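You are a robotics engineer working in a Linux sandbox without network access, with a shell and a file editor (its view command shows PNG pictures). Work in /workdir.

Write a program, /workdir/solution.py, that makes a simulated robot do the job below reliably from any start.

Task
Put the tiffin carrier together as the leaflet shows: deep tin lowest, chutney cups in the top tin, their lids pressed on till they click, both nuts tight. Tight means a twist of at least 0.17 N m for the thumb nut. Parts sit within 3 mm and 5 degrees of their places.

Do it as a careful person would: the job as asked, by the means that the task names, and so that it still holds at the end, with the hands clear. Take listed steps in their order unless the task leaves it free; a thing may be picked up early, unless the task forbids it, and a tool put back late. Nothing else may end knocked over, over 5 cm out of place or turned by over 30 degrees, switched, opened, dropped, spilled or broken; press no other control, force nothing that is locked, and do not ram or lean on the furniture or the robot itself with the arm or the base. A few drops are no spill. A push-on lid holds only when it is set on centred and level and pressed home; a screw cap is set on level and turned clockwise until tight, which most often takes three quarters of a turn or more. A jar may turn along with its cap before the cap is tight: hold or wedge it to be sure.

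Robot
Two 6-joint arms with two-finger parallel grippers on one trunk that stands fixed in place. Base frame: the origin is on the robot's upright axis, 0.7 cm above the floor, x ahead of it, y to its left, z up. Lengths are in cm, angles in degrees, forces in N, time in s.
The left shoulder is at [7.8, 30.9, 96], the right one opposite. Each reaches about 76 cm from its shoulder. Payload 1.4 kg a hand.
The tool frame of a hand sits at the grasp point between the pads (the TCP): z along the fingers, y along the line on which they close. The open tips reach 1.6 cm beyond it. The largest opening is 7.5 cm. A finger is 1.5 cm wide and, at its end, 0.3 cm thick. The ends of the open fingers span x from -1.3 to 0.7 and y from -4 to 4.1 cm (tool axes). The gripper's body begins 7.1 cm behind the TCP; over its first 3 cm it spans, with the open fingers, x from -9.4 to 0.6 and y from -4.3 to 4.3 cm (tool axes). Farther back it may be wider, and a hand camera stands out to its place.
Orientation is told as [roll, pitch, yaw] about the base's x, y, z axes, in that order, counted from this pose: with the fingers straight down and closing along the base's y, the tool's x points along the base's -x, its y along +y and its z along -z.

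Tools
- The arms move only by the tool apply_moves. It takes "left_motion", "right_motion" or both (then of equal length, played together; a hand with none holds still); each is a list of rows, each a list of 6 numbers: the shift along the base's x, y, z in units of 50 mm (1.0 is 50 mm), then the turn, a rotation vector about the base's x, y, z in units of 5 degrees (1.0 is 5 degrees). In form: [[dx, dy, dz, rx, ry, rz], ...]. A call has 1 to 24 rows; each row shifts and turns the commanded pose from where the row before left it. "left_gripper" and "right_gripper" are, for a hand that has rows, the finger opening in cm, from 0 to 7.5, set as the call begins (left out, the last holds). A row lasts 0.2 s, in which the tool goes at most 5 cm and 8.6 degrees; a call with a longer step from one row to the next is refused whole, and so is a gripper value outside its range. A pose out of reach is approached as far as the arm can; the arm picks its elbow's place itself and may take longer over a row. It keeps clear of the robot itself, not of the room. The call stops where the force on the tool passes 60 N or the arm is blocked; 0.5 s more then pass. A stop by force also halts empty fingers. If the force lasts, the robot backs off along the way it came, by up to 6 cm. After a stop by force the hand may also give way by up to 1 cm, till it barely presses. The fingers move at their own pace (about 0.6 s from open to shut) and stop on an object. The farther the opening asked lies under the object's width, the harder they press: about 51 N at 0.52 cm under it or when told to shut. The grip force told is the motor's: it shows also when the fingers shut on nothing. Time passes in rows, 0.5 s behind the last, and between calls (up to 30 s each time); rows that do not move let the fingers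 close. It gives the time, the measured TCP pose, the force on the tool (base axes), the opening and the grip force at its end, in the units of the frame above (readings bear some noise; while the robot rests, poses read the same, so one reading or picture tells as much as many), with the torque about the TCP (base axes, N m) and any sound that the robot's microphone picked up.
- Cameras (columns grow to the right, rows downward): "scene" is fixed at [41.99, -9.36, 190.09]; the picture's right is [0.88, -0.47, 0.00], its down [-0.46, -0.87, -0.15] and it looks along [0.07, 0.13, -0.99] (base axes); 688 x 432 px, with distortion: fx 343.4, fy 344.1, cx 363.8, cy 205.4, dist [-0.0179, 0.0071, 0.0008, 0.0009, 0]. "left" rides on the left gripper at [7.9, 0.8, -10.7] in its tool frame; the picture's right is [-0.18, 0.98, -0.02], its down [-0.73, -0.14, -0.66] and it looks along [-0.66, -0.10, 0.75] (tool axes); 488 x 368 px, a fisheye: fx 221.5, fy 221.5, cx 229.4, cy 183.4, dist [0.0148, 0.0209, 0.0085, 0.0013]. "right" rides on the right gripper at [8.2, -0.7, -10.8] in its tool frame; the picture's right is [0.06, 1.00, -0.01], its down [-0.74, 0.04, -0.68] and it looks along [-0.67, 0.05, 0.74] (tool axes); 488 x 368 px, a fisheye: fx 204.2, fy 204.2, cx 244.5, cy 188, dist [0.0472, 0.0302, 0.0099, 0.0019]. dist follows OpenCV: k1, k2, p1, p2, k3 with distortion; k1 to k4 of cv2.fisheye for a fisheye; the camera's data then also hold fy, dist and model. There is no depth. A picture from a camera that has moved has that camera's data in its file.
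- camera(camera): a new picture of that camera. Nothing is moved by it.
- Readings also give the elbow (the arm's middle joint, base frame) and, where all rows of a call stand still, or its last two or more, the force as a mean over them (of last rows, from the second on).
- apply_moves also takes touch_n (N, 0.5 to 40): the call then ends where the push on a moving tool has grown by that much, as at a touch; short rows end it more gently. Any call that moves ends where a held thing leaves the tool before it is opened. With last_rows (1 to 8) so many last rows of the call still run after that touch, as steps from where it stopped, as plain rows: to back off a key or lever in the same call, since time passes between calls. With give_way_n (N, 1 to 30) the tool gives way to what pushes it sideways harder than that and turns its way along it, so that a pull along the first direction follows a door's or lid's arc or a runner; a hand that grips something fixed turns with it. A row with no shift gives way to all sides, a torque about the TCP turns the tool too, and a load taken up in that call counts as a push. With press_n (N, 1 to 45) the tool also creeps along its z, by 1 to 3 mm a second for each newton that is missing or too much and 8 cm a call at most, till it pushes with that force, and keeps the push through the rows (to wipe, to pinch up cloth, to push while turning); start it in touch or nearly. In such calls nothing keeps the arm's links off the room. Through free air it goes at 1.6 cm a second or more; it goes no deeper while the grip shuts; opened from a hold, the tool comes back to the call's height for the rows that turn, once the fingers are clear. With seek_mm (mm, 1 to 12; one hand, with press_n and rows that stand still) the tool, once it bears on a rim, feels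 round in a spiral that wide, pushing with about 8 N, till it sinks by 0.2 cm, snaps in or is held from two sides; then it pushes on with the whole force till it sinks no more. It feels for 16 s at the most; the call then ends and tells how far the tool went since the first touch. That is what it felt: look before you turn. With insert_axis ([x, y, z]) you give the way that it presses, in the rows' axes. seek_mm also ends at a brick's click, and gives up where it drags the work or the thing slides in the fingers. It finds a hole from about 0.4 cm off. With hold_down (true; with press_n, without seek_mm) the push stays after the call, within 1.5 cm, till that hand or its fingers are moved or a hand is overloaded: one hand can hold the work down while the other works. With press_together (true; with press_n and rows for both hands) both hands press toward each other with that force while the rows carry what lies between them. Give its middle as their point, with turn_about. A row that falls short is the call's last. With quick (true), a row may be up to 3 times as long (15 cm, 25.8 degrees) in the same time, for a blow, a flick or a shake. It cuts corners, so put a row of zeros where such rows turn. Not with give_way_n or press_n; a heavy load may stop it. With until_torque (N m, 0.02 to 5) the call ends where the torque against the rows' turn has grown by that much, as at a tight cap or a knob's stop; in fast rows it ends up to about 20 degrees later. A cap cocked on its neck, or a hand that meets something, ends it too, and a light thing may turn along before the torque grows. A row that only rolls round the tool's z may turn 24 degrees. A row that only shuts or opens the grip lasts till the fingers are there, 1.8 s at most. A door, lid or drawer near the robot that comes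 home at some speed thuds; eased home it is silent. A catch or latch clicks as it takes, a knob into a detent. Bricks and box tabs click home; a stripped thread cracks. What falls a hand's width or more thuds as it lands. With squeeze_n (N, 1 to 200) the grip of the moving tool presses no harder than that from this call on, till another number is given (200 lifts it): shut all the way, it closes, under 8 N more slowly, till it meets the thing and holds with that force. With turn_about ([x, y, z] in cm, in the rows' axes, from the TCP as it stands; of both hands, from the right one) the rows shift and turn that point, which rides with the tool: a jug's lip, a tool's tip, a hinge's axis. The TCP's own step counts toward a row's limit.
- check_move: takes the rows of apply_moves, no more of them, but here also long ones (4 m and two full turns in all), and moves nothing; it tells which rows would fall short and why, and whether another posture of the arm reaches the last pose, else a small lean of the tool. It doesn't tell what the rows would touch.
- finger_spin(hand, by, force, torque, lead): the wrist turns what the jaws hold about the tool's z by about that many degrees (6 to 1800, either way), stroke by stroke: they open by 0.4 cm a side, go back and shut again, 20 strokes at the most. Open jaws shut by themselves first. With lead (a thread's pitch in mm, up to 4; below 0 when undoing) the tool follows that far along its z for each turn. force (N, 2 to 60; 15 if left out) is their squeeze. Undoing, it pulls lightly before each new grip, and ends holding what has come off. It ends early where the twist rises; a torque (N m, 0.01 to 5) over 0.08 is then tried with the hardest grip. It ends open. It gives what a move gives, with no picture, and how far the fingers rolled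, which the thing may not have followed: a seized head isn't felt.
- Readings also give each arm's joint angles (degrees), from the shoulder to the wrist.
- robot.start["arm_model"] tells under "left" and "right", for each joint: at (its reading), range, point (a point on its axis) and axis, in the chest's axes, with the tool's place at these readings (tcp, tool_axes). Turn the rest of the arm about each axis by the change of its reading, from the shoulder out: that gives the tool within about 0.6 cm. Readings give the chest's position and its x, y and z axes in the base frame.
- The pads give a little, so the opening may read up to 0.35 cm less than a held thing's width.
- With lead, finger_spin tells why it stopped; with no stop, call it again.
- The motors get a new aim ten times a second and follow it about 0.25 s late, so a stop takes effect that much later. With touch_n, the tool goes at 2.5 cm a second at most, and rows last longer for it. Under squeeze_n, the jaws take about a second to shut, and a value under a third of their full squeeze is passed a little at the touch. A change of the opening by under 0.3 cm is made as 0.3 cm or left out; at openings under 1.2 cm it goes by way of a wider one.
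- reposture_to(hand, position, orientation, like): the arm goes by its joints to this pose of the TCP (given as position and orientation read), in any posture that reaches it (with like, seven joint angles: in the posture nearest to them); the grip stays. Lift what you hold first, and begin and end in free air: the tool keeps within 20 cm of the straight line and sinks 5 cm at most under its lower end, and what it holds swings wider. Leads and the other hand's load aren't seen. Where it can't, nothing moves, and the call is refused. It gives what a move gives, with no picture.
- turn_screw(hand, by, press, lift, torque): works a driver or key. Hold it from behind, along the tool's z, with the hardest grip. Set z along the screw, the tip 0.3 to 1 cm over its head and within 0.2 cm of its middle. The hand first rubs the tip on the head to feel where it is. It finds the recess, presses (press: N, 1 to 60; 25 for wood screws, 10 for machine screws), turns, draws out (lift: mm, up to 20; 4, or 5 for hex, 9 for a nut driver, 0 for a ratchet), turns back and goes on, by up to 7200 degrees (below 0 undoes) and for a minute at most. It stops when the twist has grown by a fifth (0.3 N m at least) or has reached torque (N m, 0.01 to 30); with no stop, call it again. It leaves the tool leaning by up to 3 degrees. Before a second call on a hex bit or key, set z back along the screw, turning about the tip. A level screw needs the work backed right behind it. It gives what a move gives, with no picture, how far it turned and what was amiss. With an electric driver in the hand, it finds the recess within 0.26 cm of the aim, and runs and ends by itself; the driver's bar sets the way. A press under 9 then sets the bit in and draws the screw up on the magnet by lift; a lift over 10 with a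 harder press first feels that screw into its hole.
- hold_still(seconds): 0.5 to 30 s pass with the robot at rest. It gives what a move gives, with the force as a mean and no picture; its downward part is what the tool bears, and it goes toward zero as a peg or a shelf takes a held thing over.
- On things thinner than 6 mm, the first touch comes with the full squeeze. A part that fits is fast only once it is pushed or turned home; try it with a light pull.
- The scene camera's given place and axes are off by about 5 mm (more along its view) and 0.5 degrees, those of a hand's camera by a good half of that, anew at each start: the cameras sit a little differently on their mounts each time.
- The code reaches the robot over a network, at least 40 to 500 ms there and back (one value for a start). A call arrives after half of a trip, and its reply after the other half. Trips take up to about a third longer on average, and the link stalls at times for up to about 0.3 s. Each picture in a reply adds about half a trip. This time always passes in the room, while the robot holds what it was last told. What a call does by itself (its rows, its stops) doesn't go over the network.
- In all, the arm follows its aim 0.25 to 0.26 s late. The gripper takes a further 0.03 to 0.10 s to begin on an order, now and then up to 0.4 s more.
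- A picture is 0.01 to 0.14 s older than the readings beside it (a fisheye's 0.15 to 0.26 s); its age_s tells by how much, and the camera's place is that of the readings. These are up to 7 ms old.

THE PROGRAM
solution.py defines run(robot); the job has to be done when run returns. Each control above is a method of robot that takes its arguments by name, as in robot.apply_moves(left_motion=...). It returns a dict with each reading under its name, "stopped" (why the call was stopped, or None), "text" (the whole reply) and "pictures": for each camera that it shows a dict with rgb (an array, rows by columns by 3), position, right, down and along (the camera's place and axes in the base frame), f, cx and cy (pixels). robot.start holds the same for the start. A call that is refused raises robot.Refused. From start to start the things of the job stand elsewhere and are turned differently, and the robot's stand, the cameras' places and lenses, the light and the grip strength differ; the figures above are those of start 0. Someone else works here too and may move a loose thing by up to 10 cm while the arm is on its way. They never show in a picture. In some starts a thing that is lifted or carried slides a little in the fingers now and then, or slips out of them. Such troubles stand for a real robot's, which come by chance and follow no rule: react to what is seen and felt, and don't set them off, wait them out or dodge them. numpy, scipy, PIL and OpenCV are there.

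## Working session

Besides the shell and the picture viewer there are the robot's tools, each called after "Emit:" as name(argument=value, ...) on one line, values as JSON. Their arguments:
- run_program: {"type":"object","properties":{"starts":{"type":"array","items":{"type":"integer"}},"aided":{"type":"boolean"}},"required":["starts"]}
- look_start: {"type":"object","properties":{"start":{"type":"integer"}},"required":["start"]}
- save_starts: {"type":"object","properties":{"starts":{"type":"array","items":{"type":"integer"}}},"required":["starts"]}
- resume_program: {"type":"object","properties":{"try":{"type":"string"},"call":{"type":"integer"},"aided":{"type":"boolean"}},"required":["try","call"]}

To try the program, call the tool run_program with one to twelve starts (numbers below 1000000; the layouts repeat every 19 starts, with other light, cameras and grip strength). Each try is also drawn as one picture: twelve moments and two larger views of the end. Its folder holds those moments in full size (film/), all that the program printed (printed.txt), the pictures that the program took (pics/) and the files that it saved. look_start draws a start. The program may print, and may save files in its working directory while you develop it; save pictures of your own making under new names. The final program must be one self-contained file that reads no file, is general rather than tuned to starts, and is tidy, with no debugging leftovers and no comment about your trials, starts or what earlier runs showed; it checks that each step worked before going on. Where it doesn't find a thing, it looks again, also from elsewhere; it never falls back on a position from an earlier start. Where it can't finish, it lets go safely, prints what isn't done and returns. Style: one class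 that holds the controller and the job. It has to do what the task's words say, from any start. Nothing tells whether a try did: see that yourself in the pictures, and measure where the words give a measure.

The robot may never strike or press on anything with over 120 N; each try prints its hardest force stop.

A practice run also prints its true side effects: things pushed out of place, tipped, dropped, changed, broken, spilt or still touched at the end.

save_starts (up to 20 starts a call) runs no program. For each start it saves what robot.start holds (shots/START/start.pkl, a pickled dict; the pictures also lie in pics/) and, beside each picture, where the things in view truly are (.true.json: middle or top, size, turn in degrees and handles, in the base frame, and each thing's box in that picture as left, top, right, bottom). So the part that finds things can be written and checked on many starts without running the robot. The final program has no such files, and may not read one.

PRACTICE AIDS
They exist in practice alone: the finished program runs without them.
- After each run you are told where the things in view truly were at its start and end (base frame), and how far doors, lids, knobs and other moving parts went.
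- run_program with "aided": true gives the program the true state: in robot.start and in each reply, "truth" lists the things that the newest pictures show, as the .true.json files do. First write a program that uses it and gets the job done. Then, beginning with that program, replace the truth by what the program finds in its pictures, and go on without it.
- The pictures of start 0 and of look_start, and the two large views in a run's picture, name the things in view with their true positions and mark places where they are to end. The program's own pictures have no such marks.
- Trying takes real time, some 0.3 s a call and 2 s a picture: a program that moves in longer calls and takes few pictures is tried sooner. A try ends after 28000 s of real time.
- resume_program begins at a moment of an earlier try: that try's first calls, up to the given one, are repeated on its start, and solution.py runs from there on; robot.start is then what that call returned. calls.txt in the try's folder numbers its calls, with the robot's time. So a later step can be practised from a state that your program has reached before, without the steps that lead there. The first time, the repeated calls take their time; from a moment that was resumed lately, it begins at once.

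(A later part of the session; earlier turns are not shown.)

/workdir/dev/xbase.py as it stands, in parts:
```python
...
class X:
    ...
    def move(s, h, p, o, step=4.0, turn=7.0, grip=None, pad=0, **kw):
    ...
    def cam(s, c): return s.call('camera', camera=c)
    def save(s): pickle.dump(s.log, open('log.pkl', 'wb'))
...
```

```bash
cd /workdir/runs/003_start2; python3 -c "
import pickle,numpy as np
L=pickle.load(open('log.pkl','rb'))
for i in [3,8,12,13,14,24,48,49]:
    if i>=len(L): continue
    n,kw,r=L[i]
    print('=====',i,n,{k:np.round(v,2).tolist() if k.endswith('motion') else v for k,v in kw.items()})
    print([l for l in r['text'].split('\n') if not l.startswith(('chest','left_el','right_el','left_w','right_w','left_g','right_g','left_m','right_m'))])
"
```

```text
===== 3 apply_moves {'left_motion': [[0.7, -0.2, -0.23, -0.03, -0.0, -0.01], [0.7, -0.2, -0.23, -0.03, -0.0, -0.01], [0.7, -0.2, -0.23, -0.03, -0.0, -0.01], [0.7, -0.2, -0.23, -0.03, -0.0, -0.01], [0.7, -0.2, -0.23, -0.03, -0.0, -0.01]], 'left_gripper': 7.5}
['time_s: 3.2', 'left_position: [47.87, 34.18, 90.18]', 'left_orientation: [0.2, -0.2, 0.1]', 'left_ft_force: [-8.1, 1.3, -2.3]', 'left_joint angles: [-5.1, 46.5, 0.0, 57.0, 76.2, 90.2, -5.0]', 'right_position: [29.78, -45.01, 99.98]', 'right_orientation: [-0.2, 0.0, -0.3]', 'right_ft_force: [-0.9, 0.8, -1.0]', 'right_joint angles: [-28.0, 10.4, 0.0, 88.6, 80.9, 90.2, -27.7]', "left joints allow a turn about the tool's z of: [110.0, -120.0]"]
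===== 8 apply_moves {'left_motion': [[-0.09, -0.71, 0.0, 0.0, 0.0, 0.0], [-0.09, -0.71, 0.0, 0.0, 0.0, 0.0], [-0.09, -0.71, 0.0, 0.0, 0.0, 0.0], [-0.09, -0.71, 0.0, 0.0, 0.0, 0.0], [-0.09, -0.71, 0.0, 0.0, 0.0, 0.0], [-0.09, -0.71, 0.0, 0.0, 0.0, 0.0]], 'left_gripper': 7.5}
['time_s: 7.2', 'left_position: [46.21, 12.88, 90.15]', 'left_orientation: [-0.2, 0.1, -0.2]', 'left_ft_force: [-8.4, 3.5, -2.1]', 'left_joint angles: [20.9, 51.4, 0.0, 48.5, 80.1, 89.8, 20.7]', 'right_position: [29.78, -45.02, 99.99]', 'right_orientation: [-0.2, 0.0, -0.3]', 'right_ft_force: [-1.2, 1.4, -0.9]', 'right_joint angles: [-28.0, 10.4, 0.0, 88.6, 80.9, 90.2, -27.7]', "left joints allow a turn about the tool's z of: [140.0, -100.0]"]
===== 12 apply_moves {'left_motion': [[0.0, 0.0, 0.8, 0.0, 0.0, 0.0], [0.0, 0.0, 0.8, 0.0, 0.0, 0.0]]}
['time_s: 9.8', 'left_position: [47.11, 12.32, 89.81]', 'left_orientation: [0.0, 0.4, -0.4]', 'left_ft_force: [-8.5, 2.2, -1.1]', 'left_joint angles: [21.2, 56.3, 0.0, 40.2, 83.8, 89.8, 20.8]', 'right_position: [29.79, -45.0, 99.98]', 'right_orientation: [-0.2, 0.0, -0.2]', 'right_ft_force: [-1.1, 0.8, -1.8]', 'right_joint angles: [-27.9, 10.4, 0.0, 88.6, 80.9, 90.2, -27.7]', "left joints allow a turn about the tool's z of: [140.0, -100.0]"]
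===== 13 apply_moves {'left_motion': [[0.66, -0.03, 0.0, 0.0, 0.0, 0.0], [0.66, -0.03, 0.0, 0.0, 0.0, 0.0], [0.66, -0.03, 0.0, 0.0, 0.0, 0.0], [0.66, -0.03, 0.0, 0.0, 0.0, 0.0], [0.66, -0.03, 0.0, 0.0, 0.0, 0.0]], 'left_gripper': 7.5}
['time_s: 10.6', 'left_position: [48.42, 12.5, 90.34]', 'left_orientation: [-0.5, -0.9, 0.4]', 'left_ft_force: [-1.1, -0.3, -0.6]', 'left_joint angles: [20.4, 59.9, 0.0, 31.9, 87.1, 89.8, 20.8]', 'left hand out of reach, approached as far as the arm can: row 1 (row 1: joint 4 at its end (1 is at the shoulder); short by 2.4 cm and 0.0 degrees)', 'right_position: [29.79, -45.0, 99.98]', 'right_orientation: [-0.2, 0.0, -0.2]', 'right_ft_force: [-0.5, 0.6, -0.9]', 'right_joint angles: [-27.9, 10.4, 0.0, 88.6, 80.9, 90.2, -27.7]', "left joints allow a turn about the tool's z of: [140.0, -100.0]"]
===== 14 camera {'camera': 'left'}
['taken']
===== 24 apply_moves {'right_motion': [[0.61, 0.33, -0.2, 0.0, 0.0, 0.0], [0.61, 0.33, -0.2, 0.0, 0.0, 0.0], [0.61, 0.33, -0.2, 0.0, 0.0, 0.0], [0.61, 0.33, -0.2, 0.0, 0.0, 0.0], [0.61, 0.33, -0.2, 0.0, 0.0, 0.0], [0.61, 0.33, -0.2, 0.0, 0.0, 0.0], [0.61, 0.33, -0.2, 0.0, 0.0, 0.0], [0.61, 0.33, -0.2, 0.0, 0.0, 0.0], [0.61, 0.33, -0.2, 0.0, 0.0, 0.0], [0.61, 0.33, -0.2, 0.0, 0.0, 0.0]], 'right_gripper': 7.5}
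['time_s: 21.5', 'left_position: [19.28, 35.87, 99.07]', 'left_orientation: [0.4, -0.5, 0.2]', 'left_ft_force: [1.2, -1.9, 0.5]', 'left_joint angles: [-18.2, -19.3, 0.0, 118.0, 80.7, 90.2, -18.0]', 'right_position: [48.5, -34.98, 93.89]', 'right_orientation: [0.0, -0.1, 0.0]', 'right_ft_force: [-9.1, 1.4, -2.8]', 'right_joint angles: [-6.1, 50.5, 0.0, 41.4, 87.9, 90.0, -6.1]', 'right hand out of reach, approached as far as the arm can: row 7 (row 7: joint 4 at its end (1 is at the shoulder); short by 3.2 cm and 0.0 degrees)', "right joints allow a turn about the tool's z of: [130.0, -110.0]"]
```

```bash
cd /workdir; cat > dev/mont.py <<'EOF'
import sys
from PIL import Image
def mont(files, out, cols=2, scale=1.5, crop=None):
    ims=[Image.open(f).convert('RGB') for f in files]
    if crop: ims=[i.crop(crop) for i in ims]
    ims=[i.resize((int(i.width*scale),int(i.height*scale)),Image.BICUBIC) for i in ims]
    w=max(i.width for i in ims);h=max(i.height for i in ims)
    W=Image.new('RGB',(w*cols,h*((len(ims)+cols-1)//cols)))
    for k,i in enumerate(ims): W.paste(i,(w*(k%cols),h*(k//cols)))
    W.save(out)
if __name__=='__main__':
    out,cols,scale=sys.argv[1],int(sys.argv[2]),float(sys.argv[3])
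    a=sys.argv[4:];crop=None
    if ',' in a[0]: crop=tuple(map(int,a[0].split(',')));a=a[1:]
    mont(a,out,cols,scale,crop)
EOF
P=runs/003_start2/pics; python3 dev/mont.py v/a.png 2 1.6 $P/006_left.png $P/012_left.png $P/029_right.png $P/052_right.png; python3 dev/mont.py v/b.png 1 2 runs/002_start2/pics/000_scene.png
```

```text
(no output)
```

View /workdir/v/a.png

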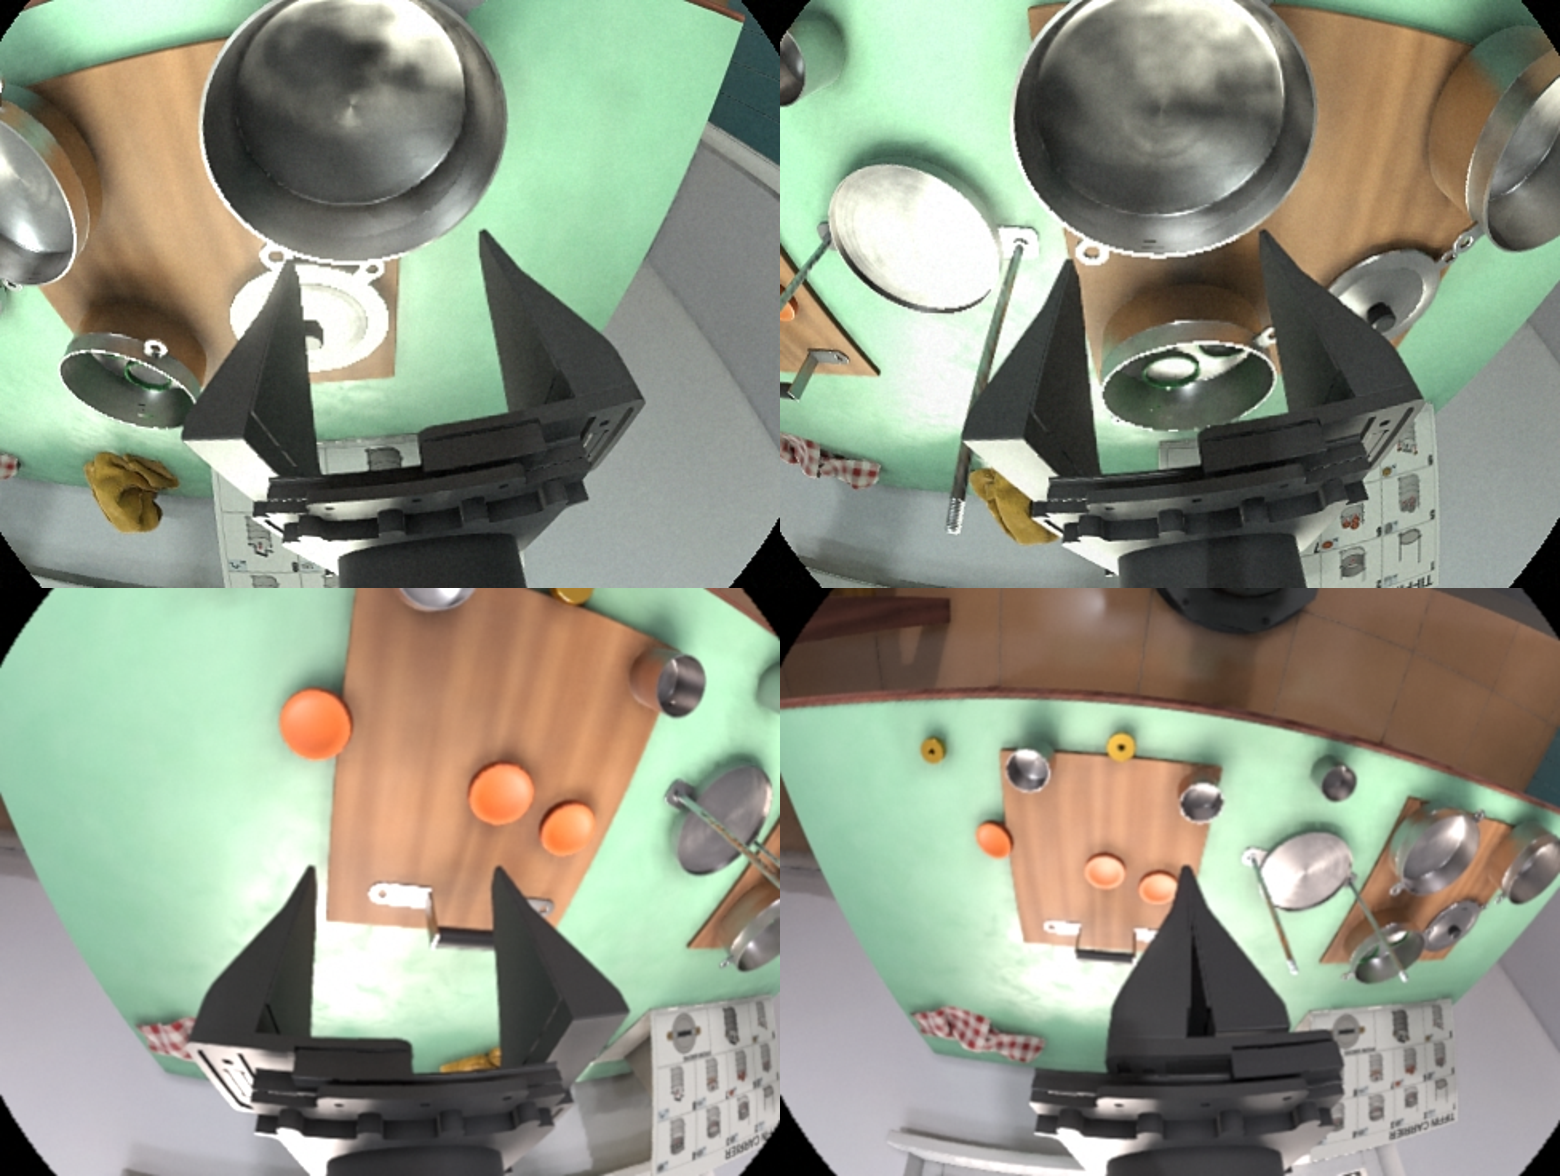

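View /workdir/runs/003_start2/film.png

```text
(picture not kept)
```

```bash
cd /workdir/dev; cat > kin.py <<'EOF'
import numpy as np, pickle
from scipy.spatial.transform import Rotation as Rot
R0 = np.diag([-1.0, 1.0, -1.0])
def rpy(o): return Rot.from_euler('xyz', o, degrees=True).as_matrix() @ R0
def rod(a, ang):
    K=np.array([[0,-a[2],a[1]],[a[2],0,-a[0]],[-a[1],a[0],0]]); return np.eye(3)+np.sin(ang)*K+(1-np.cos(ang))*K@K
class Arm:
    def __init__(s, m, chest):
        idx=[0,1,3,4,5,6]
        s.at=np.array(m['at'])[idx]; s.rng=np.array(m['range'])[idx]
        s.pt=np.array(m['point'])[idx]+chest; s.ax=np.array(m['axis'])[idx]; s.ax/=np.linalg.norm(s.ax,axis=1)[:,None]
        s.tcp=np.array(m['tcp'])+chest; s.R=np.array(m['tool_axes']).T
        u,_,v=np.linalg.svd(s.R); s.R=u@v
    def fk(s,q):
        R=np.eye(3);t=np.zeros(3);P=[];A=[]
        for i in range(6):
            p=R@s.pt[i]+t; a=R@s.ax[i]; P.append(p);A.append(a)
            r=rod(a,np.radians(q[i]-s.at[i])); R=r@R; t=r@(t-p)+p
        return R@s.tcp+t,R@s.R,np.array(P),np.array(A)
    def ik(s,p,R,q=None):
        q=np.array(s.at if q is None else q,float)
        for _ in range(60):
            x,Rx,P,A=s.fk(q)
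            e=np.r_[p-x,20*Rot.from_matrix(R@Rx.T).as_rotvec()]
            if np.linalg.norm(e)<1e-3: return q,True
            J=np.r_[np.cross(A,x-P).T,20*A.T]
            d=np.degrees(np.linalg.solve(J.T@J+1e-2*np.eye(6),J.T@e))
            q=np.clip(q+d*min(1,20/np.abs(d).max()),s.rng[:,0],s.rng[:,1])
        return q,False
if __name__=='__main__':
    st=pickle.load(open('../shots/0/start.pkl','rb'))
    a=Arm(st['arm_model']['right'],np.array(st['chest position']))
    for tilt in (0,5,10,15,20,30,45,60):
      for yaw in (0,60,90,110):
        out=[]
        for z in (75,80,85,89,92,96):
            best=None;q=None;lo=None
            for r in np.arange(20,85,.5):
                R=Rot.from_euler('y',-tilt,degrees=True).as_matrix()@rpy([0,0,yaw])
                q2,ok=a.ik(np.array([6+r,-30,z]),R,q)
                if ok: best=r;q=q2; lo=lo or r
                elif best: break
            out.append((z,best,int(q[2]),int(q[3])))
        print('tilt',tilt,'yaw',yaw,out)
EOF
time python3 kin.py | sed 's/np.float64//g'
```

```text
tilt 0 yaw 0 [(75, (49.0), 21, 75), (80, (48.5), 20, 81), (85, (47.0), 30, 82), (89, (45.5), 33, 85), (92, (44.0), 37, 87), (96, (40.5), 49, 87)]
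tilt 0 yaw 60 [(75, (51.0), 23, 74), (80, (50.5), 22, 80), (85, (49.5), 21, 87), (89, (47.5), 34, 85), (92, (46.0), 37, 87), (96, (42.5), 49, 87)]
tilt 0 yaw 90 [(75, (53.0), 27, 72), (80, (52.5), 26, 78), (85, (51.5), 25, 85), (89, (50.0), 29, 87), (92, (48.0), 39, 86), (96, (44.5), 50, 86)]
tilt 0 yaw 110 [(75, (54.5), 27, 72), (80, (54.0), 26, 78), (85, (53.0), 25, 84), (89, (51.5), 30, 87), (92, (49.5), 39, 86), (96, (46.0), 50, 86)]
tilt 5 yaw 0 [(75, (51.0), 24, 69), (80, (50.5), 22, 75), (85, (49.5), 20, 82), (89, (48.0), 26, 84), (92, (46.5), 31, 85), (96, (44.0), 37, 87)]
tilt 5 yaw 60 [(75, (53.0), 25, 68), (80, (52.5), 24, 74), (85, (51.5), 23, 81), (89, (50.0), 28, 83), (92, (48.5), 32, 84), (96, (46.0), 38, 87)]
tilt 5 yaw 90 [(75, (55.0), 28, 66), (80, (54.5), 28, 72), (85, (53.5), 27, 78), (89, (52.5), 22, 85), (92, (51.0), 29, 86), (96, (48.5), 36, 87)]
tilt 5 yaw 110 [(75, (56.5), 29, 66), (80, (56.0), 28, 72), (85, (55.0), 28, 78), (89, (54.0), 24, 84), (92, (52.5), 30, 85), (96, (50.0), 37, 87)]
tilt 10 yaw 0 [(75, (53.0), 27, 63), (80, (52.5), 25, 69), (85, (51.5), 23, 76), (89, (50.0), 28, 78), (92, (49.0), 24, 84), (96, (46.5), 32, 85)]
tilt 10 yaw 60 [(75, (55.0), 27, 62), (80, (54.5), 27, 68), (85, (53.5), 26, 74), (89, (52.5), 20, 82), (92, (51.0), 27, 82), (96, (49.0), 29, 86)]
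tilt 10 yaw 90 [(75, (57.5), 18, 66), (80, (57.0), 18, 72), (85, (56.0), 17, 78), (89, (54.5), 26, 78), (92, (53.5), 23, 83), (96, (51.5), 26, 87)]
tilt 10 yaw 110 [(75, (59.0), 19, 66), (80, (58.5), 20, 71), (85, (57.5), 20, 76), (89, (56.0), 28, 77), (92, (55.0), 26, 82), (96, (53.0), 28, 85)]
tilt 15 yaw 0 [(75, (55.0), 29, 56), (80, (54.5), 28, 63), (85, (53.5), 26, 69), (89, (52.5), 20, 77), (92, (51.0), 27, 77), (96, (49.0), 28, 82)]
tilt 15 yaw 60 [(75, (57.5), 14, 63), (80, (56.5), 29, 62), (85, (55.5), 28, 67), (89, (54.5), 25, 74), (92, (53.5), 21, 79), (96, (51.5), 24, 83)]
tilt 15 yaw 90 [(75, (59.5), 21, 59), (80, (59.0), 22, 64), (85, (58.0), 23, 70), (89, (57.0), 18, 77), (92, (55.5), 28, 75), (96, (54.0), 21, 84)]
tilt 15 yaw 110 [(75, (61.0), 20, 59), (80, (60.5), 23, 64), (85, (59.5), 25, 68), (89, (58.5), 22, 74), (92, (57.5), 19, 79), (96, (55.5), 25, 81)]
tilt 20 yaw 0 [(75, (57.5), 21, 55), (80, (57.0), 19, 62), (85, (56.0), 16, 69), (89, (54.5), 25, 69), (92, (53.5), 21, 75), (96, (51.5), 24, 78)]
tilt 20 yaw 60 [(75, (59.5), 20, 55), (80, (59.0), 21, 60), (85, (58.0), 21, 65), (89, (56.5), 28, 67), (92, (55.5), 26, 71), (96, (54.0), 18, 80)]
tilt 20 yaw 90 [(75, (61.5), 21, 53), (80, (61.0), 24, 58), (85, (60.0), 26, 62), (89, (59.0), 24, 68), (92, (58.0), 23, 72), (96, (56.0), 27, 75)]
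tilt 20 yaw 110 [(75, (63.0), 20, 54), (80, (62.5), 24, 57), (85, (61.5), 27, 61), (89, (60.5), 26, 66), (92, (59.5), 26, 70), (96, (58.0), 21, 77)]
tilt 30 yaw 0 [(75, (61.5), 25, 42), (80, (61.0), 27, 47), (85, (60.0), 28, 52), (89, (59.0), 25, 58), (92, (58.0), 23, 62), (96, (56.0), 27, 65)]
tilt 30 yaw 60 [(75, (63.5), 20, 43), (80, (63.0), 25, 47), (85, (62.0), 28, 51), (89, (61.0), 27, 56), (92, (60.0), 27, 59), (96, (58.5), 23, 66)]
tilt 30 yaw 90 [(75, (65.0), 28, 38), (80, (65.0), 24, 46), (85, (64.5), 16, 55), (89, (63.5), 19, 58), (92, (62.5), 21, 61), (96, (61.0), 19, 67)]
tilt 30 yaw 110 [(75, (66.5), 25, 39), (80, (66.5), 21, 46), (85, (65.5), 29, 48), (89, (65.0), 20, 57), (92, (64.0), 23, 59), (96, (62.5), 23, 64)]
tilt 45 yaw 0 [(75, (67.0), 29, 22), (80, (67.0), 26, 29), (85, (66.5), 23, 36), (89, (65.5), 26, 39), (92, (64.5), 28, 42), (96, (63.0), 27, 47)]
tilt 45 yaw 60 [(75, (68.5), 27, 21), (80, (68.5), 27, 27), (85, (68.0), 27, 32), (89, (67.5), 21, 40), (92, (66.5), 26, 41), (96, (65.0), 28, 44)]
tilt 45 yaw 90 [(75, (70.0), 25, 20), (80, (70.0), 28, 24), (85, (70.0), 20, 34), (89, (69.0), 28, 34), (92, (68.5), 25, 40), (96, (67.5), 18, 48)]
tilt 45 yaw 110 [(75, (71.0), 25, 19), (80, (71.5), 17, 29), (85, (71.0), 25, 30), (89, (70.5), 24, 35), (92, (70.0), 21, 40), (96, (68.5), 29, 41)]
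tilt 60 yaw 0 [(75, (71.5), 29, 2), (80, (72.0), 24, 10), (85, (72.0), 15, 20), (89, (71.0), 29, 18), (92, (70.5), 27, 22), (96, (69.5), 24, 28)]
tilt 60 yaw 60 [(75, (72.5), 24, 3), (80, (73.0), 22, 9), (85, (73.0), 21, 15), (89, (72.5), 24, 18), (92, (72.0), 24, 21), (96, (71.0), 25, 25)]
tilt 60 yaw 90 [(75, (73.0), 29, -1), (80, (74.0), 21, 8), (85, (74.0), 25, 11), (89, (74.0), 16, 20), (92, (21.0), 174, 23), (96, (72.5), 26, 23)]
tilt 60 yaw 110 [(75, (73.5), 29, -3), (80, (74.5), 25, 4), (85, (75.0), 17, 13), (89, (74.5), 28, 13), (92, (74.5), 20, 20), (96, (73.5), 28, 21)]
real	0m16.242s
user	0m16.236s
sys	0m0.074s
```

```bash
cd /workdir/dev; sed -n '/^def rod/,/^if __name__/p' kin.py | sed '$d' > armpart.py
cat > xbase2.py <<'EOF'
def ori(az, tilt): return Rot.from_euler('yz', [-tilt, az], degrees=True).as_matrix() @ R0
class Y(X):
    def __init__(s, robot):
        X.__init__(s, robot)
        st = robot.start
        s.arm = {h: Arm(st['arm_model'][h], np.array(st['chest position'])) for h in ('left', 'right')}
        s.T = {}
        for t in st.get('truth', []): s.T.setdefault(t['name'], []).append(t)
    def q(s, h): return np.array(s.last[h + '_joint angles'])[[0, 1, 3, 4, 5, 6]]
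    def az(s, h, p): return math.degrees(math.atan2(p[1] - (30 if h == 'left' else -30), p[0] - 6))
    def go(s, h, p, R, grip=None, pad=0, quiet=False, **kw):
        p = np.array(p, float)
        p0, Ra = s.cmd[h]
        rv = Rot.from_matrix(R @ Ra.T).as_rotvec()
        n = max(1, math.ceil(np.linalg.norm(p - p0) / 4), math.ceil(np.degrees(np.linalg.norm(rv)) / 7))
        q = s.q(h)
        for k in range(1, n + 1):
            q, ok = s.arm[h].ik(p0 + (p - p0) * k / n, Rot.from_rotvec(rv * k / n).as_matrix() @ Ra, q)
            if not ok: print('UNREACHABLE', h, p, k, n, q.round()); return None
        rep = s.move(h, p, R, grip=grip, pad=pad, **kw)
        s.log[-1][1]['cmd'] = (p, R); s.log[-1][1]['qcmd'] = q
        for l in rep['text'].split('\n'):
            if 'reach' in l or 'sound' in l or 'stop' in l: print('  !!', l)
        return rep
EOF
cat > x2.py <<'EOF'
def run(robot):
    x = Y(robot); T = x.T
    def view(h, name, i, dz, dr, daz, tilt, dt=0):
        t = T[name][i]; c = np.array(t['centre']); top = t['foot_top_z'][1]
        a = x.az(h, c); u = np.array([math.cos(math.radians(a + daz)), math.sin(math.radians(a + daz)), 0]); v = np.array([-u[1], u[0], 0])
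        p = np.array([c[0], c[1], top + dz]) + dr * u + dt * v
        R = ori(a + daz, tilt)
        hi = x.cmd[h][0].copy(); hi[2] = max(hi[2], 87); x.go(h, hi, x.cmd[h][1])
        if x.go(h, [p[0], p[1], max(p[2], 87)], R) is None: return
        x.go(h, p, R, pad=2); x.cam(h)
    # the grippers look at each other
    x.go('left', [36, 12, 100], ori(0, 0)); x.go('right', [27, -16, 103], ori(90, 20)); x.cam('right'); x.cam('scene')
    x.go('left', [36, 12, 100], ori(0, 0), grip=0, pad=4); x.cam('right')
    x.go('left', [36, 10, 100], ori(-90, 0), pad=2); x.cam('right'); x.cam('left')
    x.go('left', [36, 10, 100], ori(-90, 0), grip=7.5, pad=4); x.cam('right'); x.cam('left')
    x.go('left', [36, 14, 100], ori(0, 0)); x.go('left', [36, 14, 100], ori(80, 0), pad=2); x.cam('right'); x.cam('scene')
    x.go('left', [36, 30, 95], ori(0, 0))
    x.go('right', [34, -30, 95], ori(0, 0))
    view('left', 'deep tiffin tin', 0, 5, 2, 0, 10)
    view('left', 'deep tiffin tin', 0, 3, -6, 0, 25)
    view('left', 'top tiffin tin', 0, 6, 0, 0, 30)
    view('left', 'top tiffin tin', 0, 3.5, -3, 0, 22)
    view('left', 'tiffin lid', 0, 7.5, 0, 0, 22)
    view('left', 'tiffin lid', 0, 6.5, -2, 0, 28)
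    x.go('left', [50, 28, 92], ori(0, 25))
    x.go('left', [30, 40, 97], ori(0, 0))
    view('right', 'tiffin handle', 0, 4, 0, 0, 20)
    view('right', 'tiffin handle', 0, 1.5, -4, 0, 30)
    view('right', 'cup lid', 1, 2.5, 2, 0, 10)
    view('right', 'cup lid', 1, 2.5, 0, 0, 35)
    view('right', 'chutney cup', 1, 2.5, 2, 0, 10)
    view('right', 'chutney cup', 1, 0.5, 0, 0, 40)
    view('right', 'thumb nut', 0, 2, 3, 0, 0)
    view('right', 'thumb nut', 0, 1.2, 2, 0, 45)
    x.go('right', [34, -40, 88], ori(0, 20))
    x.go('right', [38, -20, 97], ori(20, 20))
    c = np.array(T['tiffin frame'][0]['centre'])
    x.go('right', [c[0] - 8, c[1] - 3, 95], ori(15, 20), pad=2); x.cam('right')
    x.go('right', [c[0] - 2, c[1] - 7, 93], ori(15, 20), pad=2); x.cam('right')
    x.go('right', [c[0] - 9, c[1] - 2, 93], ori(10, 25), pad=2)
    x.go('right', [c[0] - 9, c[1] - 2, 84], ori(10, 25), pad=2); x.cam('right')
    x.go('right', [c[0] - 9, c[1] - 2, 93], ori(10, 25), pad=2)
    # small steps
    p = np.array([45, -14, 94.]); R = ori(20, 20)
    x.go('right', p, R, pad=2)
    for ax in range(3):
        for d in [.1] * 6 + [-.1] * 12 + [.1] * 6:
            p[ax] += d; x.go('right', p, R)
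    x.save()
EOF
cat xbase.py armpart.py xbase2.py x2.py > ../solution.py
```

```text
(no output)
```

Emit:
run_program(starts=[2], aided=true)

```text
start 2: the program ran to its end; ended at 155 s after 159 calls; force stops 0; side effects: none; picture: runs/004_start2/film.png
truly, at the start (base frame, cm): tiffin frame middle [48.5, -3.9, 82.1], turned -106.0 degrees; deep tiffin tin middle [45.0, 34.0, 77.4], turned 138.0 degrees; shallow tiffin tin middle [43.4, 12.7, 76.5], turned -38.0 degrees; top tiffin tin middle [61.0, 12.0, 77.1], turned -52.0 degrees; tiffin lid middle [60.6, 28.0, 75.8], turned -50.0 degrees; tiffin handle middle [57.4, -28.3, 77.1], turned 81.0 degrees; chutney cup middle [34.1, -33.3, 76.1], turned 169.0 degrees; chutney cup middle [37.8, -17.8, 76.1], turned 15.0 degrees; chutney cup middle [35.6, -4.2, 75.4], turned -35.0 degrees; cup lid middle [49.9, -21.7, 75.0], turned -66.0 degrees; cup lid middle [47.3, -27.6, 75.0], turned 152.0 degrees; cup lid middle [42.9, -39.7, 74.7], turned 69.0 degrees; thumb nut middle [32.0, -44.0, 74.4], turned 172.0 degrees; thumb nut middle [33.3, -25.1, 74.5], turned -139.0 degrees; cup board middle [47.7, -27.9, 74.1], turned -97.0 degrees; tin board middle [54.4, 20.6, 74.1], turned -97.0 degrees
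truly, at the end (base frame, cm): tiffin frame middle [48.5, -3.9, 82.1], turned -106.0 degrees; deep tiffin tin middle [45.0, 34.0, 77.4], turned 138.0 degrees; shallow tiffin tin middle [43.4, 12.7, 76.5], turned -38.0 degrees; top tiffin tin middle [61.0, 12.0, 77.1], turned -52.0 degrees; tiffin lid middle [60.6, 28.0, 75.8], turned -50.0 degrees; tiffin handle middle [57.4, -28.3, 77.1], turned 81.0 degrees; chutney cup middle [37.8, -17.8, 76.1], turned 15.0 degrees; chutney cup middle [35.6, -4.2, 75.4], turned -35.0 degrees; cup lid middle [49.9, -21.7, 75.0], turned -66.0 degrees; cup lid middle [47.3, -27.6, 75.0], turned 152.0 degrees; cup lid middle [42.9, -39.7, 74.7], turned 69.0 degrees; thumb nut middle [32.0, -44.0, 74.4], turned 172.0 degrees; thumb nut middle [33.3, -25.1, 74.5], turned -139.0 degrees; cup board middle [47.7, -27.9, 74.1], turned -97.0 degrees; tin board middle [54.4, 20.6, 74.1], turned -97.0 degrees
-1.2, -0.4, -0.6] w 7.5 t 139.8 []
right cmd [ 45.  -14.   94.6] [  0. -20.  20.] got [44.88, -14.08, 94.52] [-0.2, -20.1, 20.0] F [-0.2, -1.2, 0.3] w 7.5 t 140.6 []
right cmd [ 45.  -14.   94.5] [  0. -20.  20.] got [44.89, -14.03, 94.52] [-0.2, -20.2, 20.0] F [-4.3, -2.9, -2.1] w 7.5 t 141.4 []
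right cmd [ 45.  -14.   94.4] [  0. -20.  20.] got [44.89, -14.06, 94.53] [-0.2, -20.2, 20.0] F [-0.8, 0.2, -0.2] w 7.5 t 142.2 []
right cmd [ 45.  -14.   94.3] [  0. -20.  20.] got [44.91, -14.06, 94.53] [-0.2, -20.2, 20.0] F [-0.2, -0.2, 0.8] w 7.5 t 142.9 []
right cmd [ 45.  -14.   94.2] [  0. -20.  20.] got [44.88, -14.05, 94.41] [-0.2, -20.2, 20.0] F [1.7, -0.2, -0.3] w 7.5 t 143.7 []
right cmd [ 45.  -14.   94.1] [  0. -20.  20.] got [44.96, -14.05, 94.43] [-0.2, -20.3, 20.0] F [1.9, -0.7, -0.4] w 7.5 t 144.5 []
right cmd [ 45. -14.  94.] [  0. -20.  20.] got [44.9, -14.03, 94.32] [-0.2, -20.3, 20.0] F [0.0, -0.5, 0.8] w 7.5 t 145.3 []
right cmd [ 45.  -14.   93.9] [  0. -20.  20.] got [44.9, -14.01, 94.19] [-0.2, -20.3, 20.0] F [0.9, 0.4, 0.6] w 7.5 t 146.1 []
right cmd [ 45.  -14.   93.8] [  0. -20.  20.] got [45.0, -14.01, 94.21] [-0.2, -20.5, 20.0] F [0.1, -0.2, 0.5] w 7.5 t 146.9 []
right cmd [ 45.  -14.   93.7] [  0. -20.  20.] got [44.94, -14.02, 94.0] [-0.2, -20.4, 20.0] F [2.1, 0.0, 1.3] w 7.5 t 147.6 []
right cmd [ 45.  -14.   93.6] [  0. -20.  20.] got [44.95, -13.99, 93.98] [-0.2, -20.5, 20.0] F [0.0, 0.3, 0.8] w 7.5 t 148.4 []
right cmd [ 45.  -14.   93.5] [  0. -20.  20.] got [44.93, -14.01, 93.88] [-0.2, -20.5, 20.0] F [-0.2, -0.3, 0.8] w 7.5 t 149.2 []
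right cmd [ 45.  -14.   93.4] [  0. -20.  20.] got [44.93, -14.0, 93.81] [-0.2, -20.5, 20.0] F [-0.8, 0.0, 0.1] w 7.5 t 150.0 []
right cmd [ 45.  -14.   93.5] [  0. -20.  20.] got [44.93, -14.0, 93.81] [-0.2, -20.5, 20.0] F [0.7, 0.0, 0.5] w 7.5 t 150.8 []
right cmd [ 45.  -14.   93.6] [  0. -20.  20.] got [44.93, -14.0, 93.82] [-0.2, -20.5, 20.0] F [0.2, 0.5, 0.2] w 7.5 t 151.5 []
right cmd [ 45.  -14.   93.7] [  0. -20.  20.] got [44.97, -14.15, 93.8] [-0.1, -20.4, 19.8] F [-5.3, -1.9, -1.5] w 7.5 t 152.3 []
right cmd [ 45.  -14.   93.8] [  0. -20.  20.] got [44.91, -14.04, 93.93] [-0.2, -20.4, 19.9] F [0.2, -0.3, 0.2] w 7.5 t 153.1 []
right cmd [ 45.  -14.   93.9] [  0. -20.  20.] got [44.95, -14.04, 94.02] [-0.2, -20.4, 19.9] F [-1.9, -1.3, -0.2] w 7.5 t 153.9 []
right cmd [ 45. -14.  94.] [  0. -20.  20.] got [44.91, -14.07, 94.02] [-0.2, -20.3, 19.9] F [-0.3, -0.7, -0.6] w 7.5 t 154.7 []
```

```bash
cd /workdir/runs/004_start2; ls pics/*.png | tr '\n' ' '; grep -n -E "UNRE|!!|stopp" printed.txt; tail -73 printed.txt | cut -c1-130
```

```text
pics/000_left.png pics/000_right.png pics/000_scene.png pics/004_right.png pics/005_scene.png pics/007_right.png pics/010_right.png pics/011_left.png pics/013_right.png pics/014_left.png pics/018_right.png pics/019_scene.png pics/026_left.png pics/031_left.png pics/036_left.png pics/040_left.png pics/045_left.png pics/049_left.png pics/057_right.png pics/061_right.png pics/066_right.png pics/071_right.png pics/075_right.png pics/080_right.png pics/085_right.png pics/090_right.png pics/095_right.png pics/097_right.png pics/100_right.png right cmd [ 45. -14.  94.] [  0. -20.  20.] got [44.81, -14.01, 94.3] [-0.4, -20.3, 19.8] F [-2.6, -0.6, -0.8] w 7.5 t 98.4 []
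right cmd [ 45.1 -14.   94. ] [  0. -20.  20.] got [44.98, -14.01, 94.22] [-0.4, -20.3, 19.9] F [-2.0, -0.8, -0.9] w 7.5 t 99.2 []
right cmd [ 45.2 -14.   94. ] [  0. -20.  20.] got [45.02, -14.01, 94.19] [-0.4, -20.3, 19.9] F [-0.2, 1.1, 0.0] w 7.5 t 100.0 []
right cmd [ 45.3 -14.   94. ] [  0. -20.  20.] got [45.12, -13.95, 94.14] [-0.4, -20.3, 19.9] F [-2.2, -0.2, -0.1] w 7.5 t 100.7 [
right cmd [ 45.4 -14.   94. ] [  0. -20.  20.] got [45.2, -14.01, 94.1] [-0.4, -20.3, 19.9] F [-2.8, -1.0, -1.6] w 7.5 t 101.5 []
right cmd [ 45.5 -14.   94. ] [  0. -20.  20.] got [45.39, -13.93, 94.1] [-0.4, -20.4, 19.9] F [-2.6, -0.5, -1.6] w 7.5 t 102.3 []
right cmd [ 45.6 -14.   94. ] [  0. -20.  20.] got [45.43, -13.94, 94.15] [-0.4, -20.4, 19.9] F [-2.8, 0.5, -1.2] w 7.5 t 103.1 []
right cmd [ 45.5 -14.   94. ] [  0. -20.  20.] got [45.45, -13.93, 94.17] [-0.4, -20.4, 19.9] F [0.0, 0.9, 0.2] w 7.5 t 103.9 []
right cmd [ 45.4 -14.   94. ] [  0. -20.  20.] got [45.29, -13.94, 94.04] [-0.4, -20.2, 19.9] F [3.5, 2.0, 1.5] w 7.5 t 104.7 []
right cmd [ 45.3 -14.   94. ] [  0. -20.  20.] got [45.3, -13.95, 94.02] [-0.4, -20.1, 19.9] F [0.4, 1.0, 1.2] w 7.5 t 105.4 []
right cmd [ 45.2 -14.   94. ] [  0. -20.  20.] got [45.16, -13.98, 93.98] [-0.4, -20.0, 20.0] F [2.5, 1.4, 1.2] w 7.5 t 106.2 []
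right cmd [ 45.1 -14.   94. ] [  0. -20.  20.] got [45.01, -14.01, 93.99] [-0.4, -19.9, 20.0] F [0.9, 0.4, -0.5] w 7.5 t 107.0 []
right cmd [ 45. -14.  94.] [  0. -20.  20.] got [45.01, -14.01, 93.98] [-0.4, -19.9, 20.0] F [1.0, 1.0, 0.2] w 7.5 t 107.8 []
right cmd [ 44.9 -14.   94. ] [  0. -20.  20.] got [44.86, -14.05, 93.96] [-0.4, -19.9, 20.1] F [2.1, 0.9, 0.2] w 7.5 t 108.5 []
right cmd [ 44.8 -14.   94. ] [  0. -20.  20.] got [44.78, -14.04, 93.9] [-0.4, -19.9, 20.1] F [2.1, 1.0, 0.7] w 7.5 t 109.3 []
right cmd [ 44.7 -14.   94. ] [  0. -20.  20.] got [44.61, -14.13, 93.94] [-0.4, -19.9, 20.1] F [1.8, 0.3, 0.9] w 7.5 t 110.1 []
right cmd [ 44.6 -14.   94. ] [  0. -20.  20.] got [44.54, -14.08, 93.86] [-0.4, -19.8, 20.2] F [4.9, 1.0, 0.6] w 7.5 t 110.9 []
right cmd [ 44.5 -14.   94. ] [  0. -20.  20.] got [44.47, -14.14, 93.88] [-0.4, -19.8, 20.1] F [2.0, 0.0, 0.6] w 7.5 t 111.7 []
right cmd [ 44.4 -14.   94. ] [  0. -20.  20.] got [44.36, -14.17, 93.91] [-0.4, -19.9, 20.1] F [2.3, 0.7, 0.0] w 7.5 t 112.4 []
right cmd [ 44.5 -14.   94. ] [  0. -20.  20.] got [44.37, -14.18, 93.9] [-0.4, -19.8, 20.1] F [0.2, -0.8, -0.1] w 7.5 t 113.2 []
right cmd [ 44.6 -14.   94. ] [  0. -20.  20.] got [44.42, -14.11, 93.96] [-0.4, -20.0, 20.1] F [-4.4, -1.3, -2.0] w 7.5 t 114.0 [
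right cmd [ 44.7 -14.   94. ] [  0. -20.  20.] got [44.58, -14.1, 94.09] [-0.4, -20.2, 20.0] F [-1.5, -0.8, -0.3] w 7.5 t 114.8 []
right cmd [ 44.8 -14.   94. ] [  0. -20.  20.] got [44.7, -14.05, 94.12] [-0.3, -20.3, 20.0] F [-2.3, -0.8, -1.0] w 7.5 t 115.6 []
right cmd [ 44.9 -14.   94. ] [  0. -20.  20.] got [44.7, -14.05, 94.12] [-0.4, -20.3, 20.0] F [-1.6, -0.8, 0.3] w 7.5 t 116.3 []
right cmd [ 45. -14.  94.] [  0. -20.  20.] got [44.72, -14.11, 94.05] [-0.3, -20.2, 19.9] F [-1.7, -1.5, -0.4] w 7.5 t 117.1 []
right cmd [ 45.  -13.9  94. ] [  0. -20.  20.] got [44.83, -13.97, 94.1] [-0.3, -20.4, 20.0] F [-2.4, 0.4, -0.4] w 7.5 t 117.9 []
right cmd [ 45.  -13.8  94. ] [  0. -20.  20.] got [44.93, -13.9, 94.21] [-0.4, -20.5, 20.0] F [-4.6, -2.3, -2.3] w 7.5 t 118.7 []
right cmd [ 45.  -13.7  94. ] [  0. -20.  20.] got [44.93, -13.9, 94.23] [-0.3, -20.5, 20.0] F [-1.5, -1.6, -0.4] w 7.5 t 119.5 []
right cmd [ 45.  -13.6  94. ] [  0. -20.  20.] got [44.98, -13.74, 94.21] [-0.3, -20.5, 20.0] F [-1.5, 0.0, -0.9] w 7.5 t 120.2 []
right cmd [ 45.  -13.5  94. ] [  0. -20.  20.] got [44.9, -13.62, 94.22] [-0.3, -20.5, 20.0] F [-0.5, -1.1, -0.6] w 7.5 t 121.0 []
right cmd [ 45.  -13.4  94. ] [  0. -20.  20.] got [44.91, -13.57, 94.2] [-0.2, -20.5, 20.1] F [-1.5, -1.3, -0.2] w 7.5 t 121.8 []
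right cmd [ 45.  -13.5  94. ] [  0. -20.  20.] got [44.95, -13.67, 94.19] [-0.2, -20.5, 19.9] F [0.7, -0.9, 0.9] w 7.5 t 122.6 []
right cmd [ 45.  -13.6  94. ] [  0. -20.  20.] got [44.99, -13.73, 94.2] [-0.2, -20.4, 19.9] F [-3.9, -2.4, -1.4] w 7.5 t 123.4 []
right cmd [ 45.  -13.7  94. ] [  0. -20.  20.] got [44.97, -13.69, 94.21] [-0.2, -20.5, 19.9] F [1.1, 0.4, 0.1] w 7.5 t 124.2 []
right cmd [ 45.  -13.8  94. ] [  0. -20.  20.] got [44.98, -13.72, 94.2] [-0.2, -20.5, 19.9] F [0.2, 0.3, -0.4] w 7.5 t 125.0 []
right cmd [ 45.  -13.9  94. ] [  0. -20.  20.] got [44.91, -13.84, 94.09] [-0.3, -20.3, 19.9] F [-1.1, 0.3, 0.1] w 7.5 t 125.7 []
right cmd [ 45. -14.  94.] [  0. -20.  20.] got [44.95, -13.94, 94.06] [-0.3, -20.2, 19.9] F [1.5, 0.7, 1.0] w 7.5 t 126.5 []
right cmd [ 45.  -14.1  94. ] [  0. -20.  20.] got [44.89, -14.04, 93.97] [-0.3, -20.1, 19.9] F [0.9, 1.1, 0.6] w 7.5 t 127.3 []
right cmd [ 45.  -14.2  94. ] [  0. -20.  20.] got [44.86, -14.17, 93.95] [-0.3, -20.0, 19.9] F [1.6, 1.3, 1.1] w 7.5 t 128.1 []
right cmd [ 45.  -14.3  94. ] [  0. -20.  20.] got [44.85, -14.16, 93.95] [-0.3, -20.0, 19.9] F [1.3, 0.5, 0.9] w 7.5 t 128.9 []
right cmd [ 45.  -14.4  94. ] [  0. -20.  20.] got [44.83, -14.3, 93.99] [-0.3, -20.0, 19.9] F [0.2, 0.6, 0.0] w 7.5 t 129.6 []
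right cmd [ 45.  -14.5  94. ] [  0. -20.  20.] got [44.88, -14.38, 93.97] [-0.4, -20.0, 19.9] F [1.2, -0.1, 1.0] w 7.5 t 130.4 []
right cmd [ 45.  -14.6  94. ] [  0. -20.  20.] got [44.87, -14.53, 93.94] [-0.3, -19.9, 19.9] F [1.1, 1.2, 1.1] w 7.5 t 131.2 []
right cmd [ 45.  -14.5  94. ] [  0. -20.  20.] got [44.87, -14.46, 93.93] [-0.3, -19.9, 20.0] F [1.0, 0.7, 1.7] w 7.5 t 132.0 []
right cmd [ 45.  -14.4  94. ] [  0. -20.  20.] got [44.87, -14.46, 93.96] [-0.3, -19.9, 20.0] F [0.0, 0.0, -0.1] w 7.5 t 132.8 []
right cmd [ 45.  -14.3  94. ] [  0. -20.  20.] got [44.84, -14.32, 93.96] [-0.3, -20.0, 20.1] F [-5.9, -3.0, -1.3] w 7.5 t 133.6 [
right cmd [ 45.  -14.2  94. ] [  0. -20.  20.] got [44.87, -14.33, 94.02] [-0.3, -20.1, 20.1] F [-1.5, 0.4, -1.6] w 7.5 t 134.3 []
right cmd [ 45.  -14.1  94. ] [  0. -20.  20.] got [44.93, -14.22, 94.1] [-0.3, -20.3, 20.0] F [-1.1, -1.6, -0.5] w 7.5 t 135.1 []
right cmd [ 45. -14.  94.] [  0. -20.  20.] got [44.89, -14.13, 94.09] [-0.2, -20.3, 20.0] F [-0.6, -1.1, -1.6] w 7.5 t 135.9 []
right cmd [ 45.  -14.   94.1] [  0. -20.  20.] got [44.98, -14.11, 94.25] [-0.2, -20.4, 20.0] F [-0.7, -1.2, -0.3] w 7.5 t 136.7 [
right cmd [ 45.  -14.   94.2] [  0. -20.  20.] got [44.97, -14.12, 94.25] [-0.2, -20.4, 20.0] F [-0.6, -1.0, -0.2] w 7.5 t 137.5 [
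right cmd [ 45.  -14.   94.3] [  0. -20.  20.] got [44.94, -14.13, 94.29] [-0.2, -20.3, 20.0] F [-1.2, -1.7, -0.6] w 7.5 t 138.3 [
right cmd [ 45.  -14.   94.4] [  0. -20.  20.] got [44.9, -14.13, 94.36] [-0.2, -20.2, 20.0] F [-0.9, -0.9, -1.3] w 7.5 t 139.0 []
right cmd [ 45.  -14.   94.5] [  0. -20.  20.] got [44.9, -14.13, 94.35] [-0.2, -20.2, 20.0] F [-1.2, -0.4, -0.6] w 7.5 t 139.8 []
right cmd [ 45.  -14.   94.6] [  0. -20.  20.] got [44.88, -14.08, 94.52] [-0.2, -20.1, 20.0] F [-0.2, -1.2, 0.3] w 7.5 t 140.6 []
right cmd [ 45.  -14.   94.5] [  0. -20.  20.] got [44.89, -14.03, 94.52] [-0.2, -20.2, 20.0] F [-4.3, -2.9, -2.1] w 7.5 t 141.4 [
right cmd [ 45.  -14.   94.4] [  0. -20.  20.] got [44.89, -14.06, 94.53] [-0.2, -20.2, 20.0] F [-0.8, 0.2, -0.2] w 7.5 t 142.2 []
right cmd [ 45.  -14.   94.3] [  0. -20.  20.] got [44.91, -14.06, 94.53] [-0.2, -20.2, 20.0] F [-0.2, -0.2, 0.8] w 7.5 t 142.9 []
right cmd [ 45.  -14.   94.2] [  0. -20.  20.] got [44.88, -14.05, 94.41] [-0.2, -20.2, 20.0] F [1.7, -0.2, -0.3] w 7.5 t 143.7 []
right cmd [ 45.  -14.   94.1] [  0. -20.  20.] got [44.96, -14.05, 94.43] [-0.2, -20.3, 20.0] F [1.9, -0.7, -0.4] w 7.5 t 144.5 []
right cmd [ 45. -14.  94.] [  0. -20.  20.] got [44.9, -14.03, 94.32] [-0.2, -20.3, 20.0] F [0.0, -0.5, 0.8] w 7.5 t 145.3 []
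right cmd [ 45.  -14.   93.9] [  0. -20.  20.] got [44.9, -14.01, 94.19] [-0.2, -20.3, 20.0] F [0.9, 0.4, 0.6] w 7.5 t 146.1 []
right cmd [ 45.  -14.   93.8] [  0. -20.  20.] got [45.0, -14.01, 94.21] [-0.2, -20.5, 20.0] F [0.1, -0.2, 0.5] w 7.5 t 146.9 []
right cmd [ 45.  -14.   93.7] [  0. -20.  20.] got [44.94, -14.02, 94.0] [-0.2, -20.4, 20.0] F [2.1, 0.0, 1.3] w 7.5 t 147.6 []
right cmd [ 45.  -14.   93.6] [  0. -20.  20.] got [44.95, -13.99, 93.98] [-0.2, -20.5, 20.0] F [0.0, 0.3, 0.8] w 7.5 t 148.4 []
right cmd [ 45.  -14.   93.5] [  0. -20.  20.] got [44.93, -14.01, 93.88] [-0.2, -20.5, 20.0] F [-0.2, -0.3, 0.8] w 7.5 t 149.2 []
right cmd [ 45.  -14.   93.4] [  0. -20.  20.] got [44.93, -14.0, 93.81] [-0.2, -20.5, 20.0] F [-0.8, 0.0, 0.1] w 7.5 t 150.0 []
right cmd [ 45.  -14.   93.5] [  0. -20.  20.] got [44.93, -14.0, 93.81] [-0.2, -20.5, 20.0] F [0.7, 0.0, 0.5] w 7.5 t 150.8 []
right cmd [ 45.  -14.   93.6] [  0. -20.  20.] got [44.93, -14.0, 93.82] [-0.2, -20.5, 20.0] F [0.2, 0.5, 0.2] w 7.5 t 151.5 []
right cmd [ 45.  -14.   93.7] [  0. -20.  20.] got [44.97, -14.15, 93.8] [-0.1, -20.4, 19.8] F [-5.3, -1.9, -1.5] w 7.5 t 152.3 []
right cmd [ 45.  -14.   93.8] [  0. -20.  20.] got [44.91, -14.04, 93.93] [-0.2, -20.4, 19.9] F [0.2, -0.3, 0.2] w 7.5 t 153.1 []
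right cmd [ 45.  -14.   93.9] [  0. -20.  20.] got [44.95, -14.04, 94.02] [-0.2, -20.4, 19.9] F [-1.9, -1.3, -0.2] w 7.5 t 153.9 [
right cmd [ 45. -14.  94.] [  0. -20.  20.] got [44.91, -14.07, 94.02] [-0.2, -20.3, 19.9] F [-0.3, -0.7, -0.6] w 7.5 t 154.7 []
```

```bash
cd /workdir; P=runs/004_start2/pics; python3 dev/mont.py v/a.png 2 1.5 $P/004_right.png $P/010_right.png $P/011_left.png $P/018_right.png;  python3 dev/mont.py v/b.png 2 1.6 $P/036_left.png $P/040_left.png $P/045_left.png $P/049_left.png
```

```text
(no output)
```

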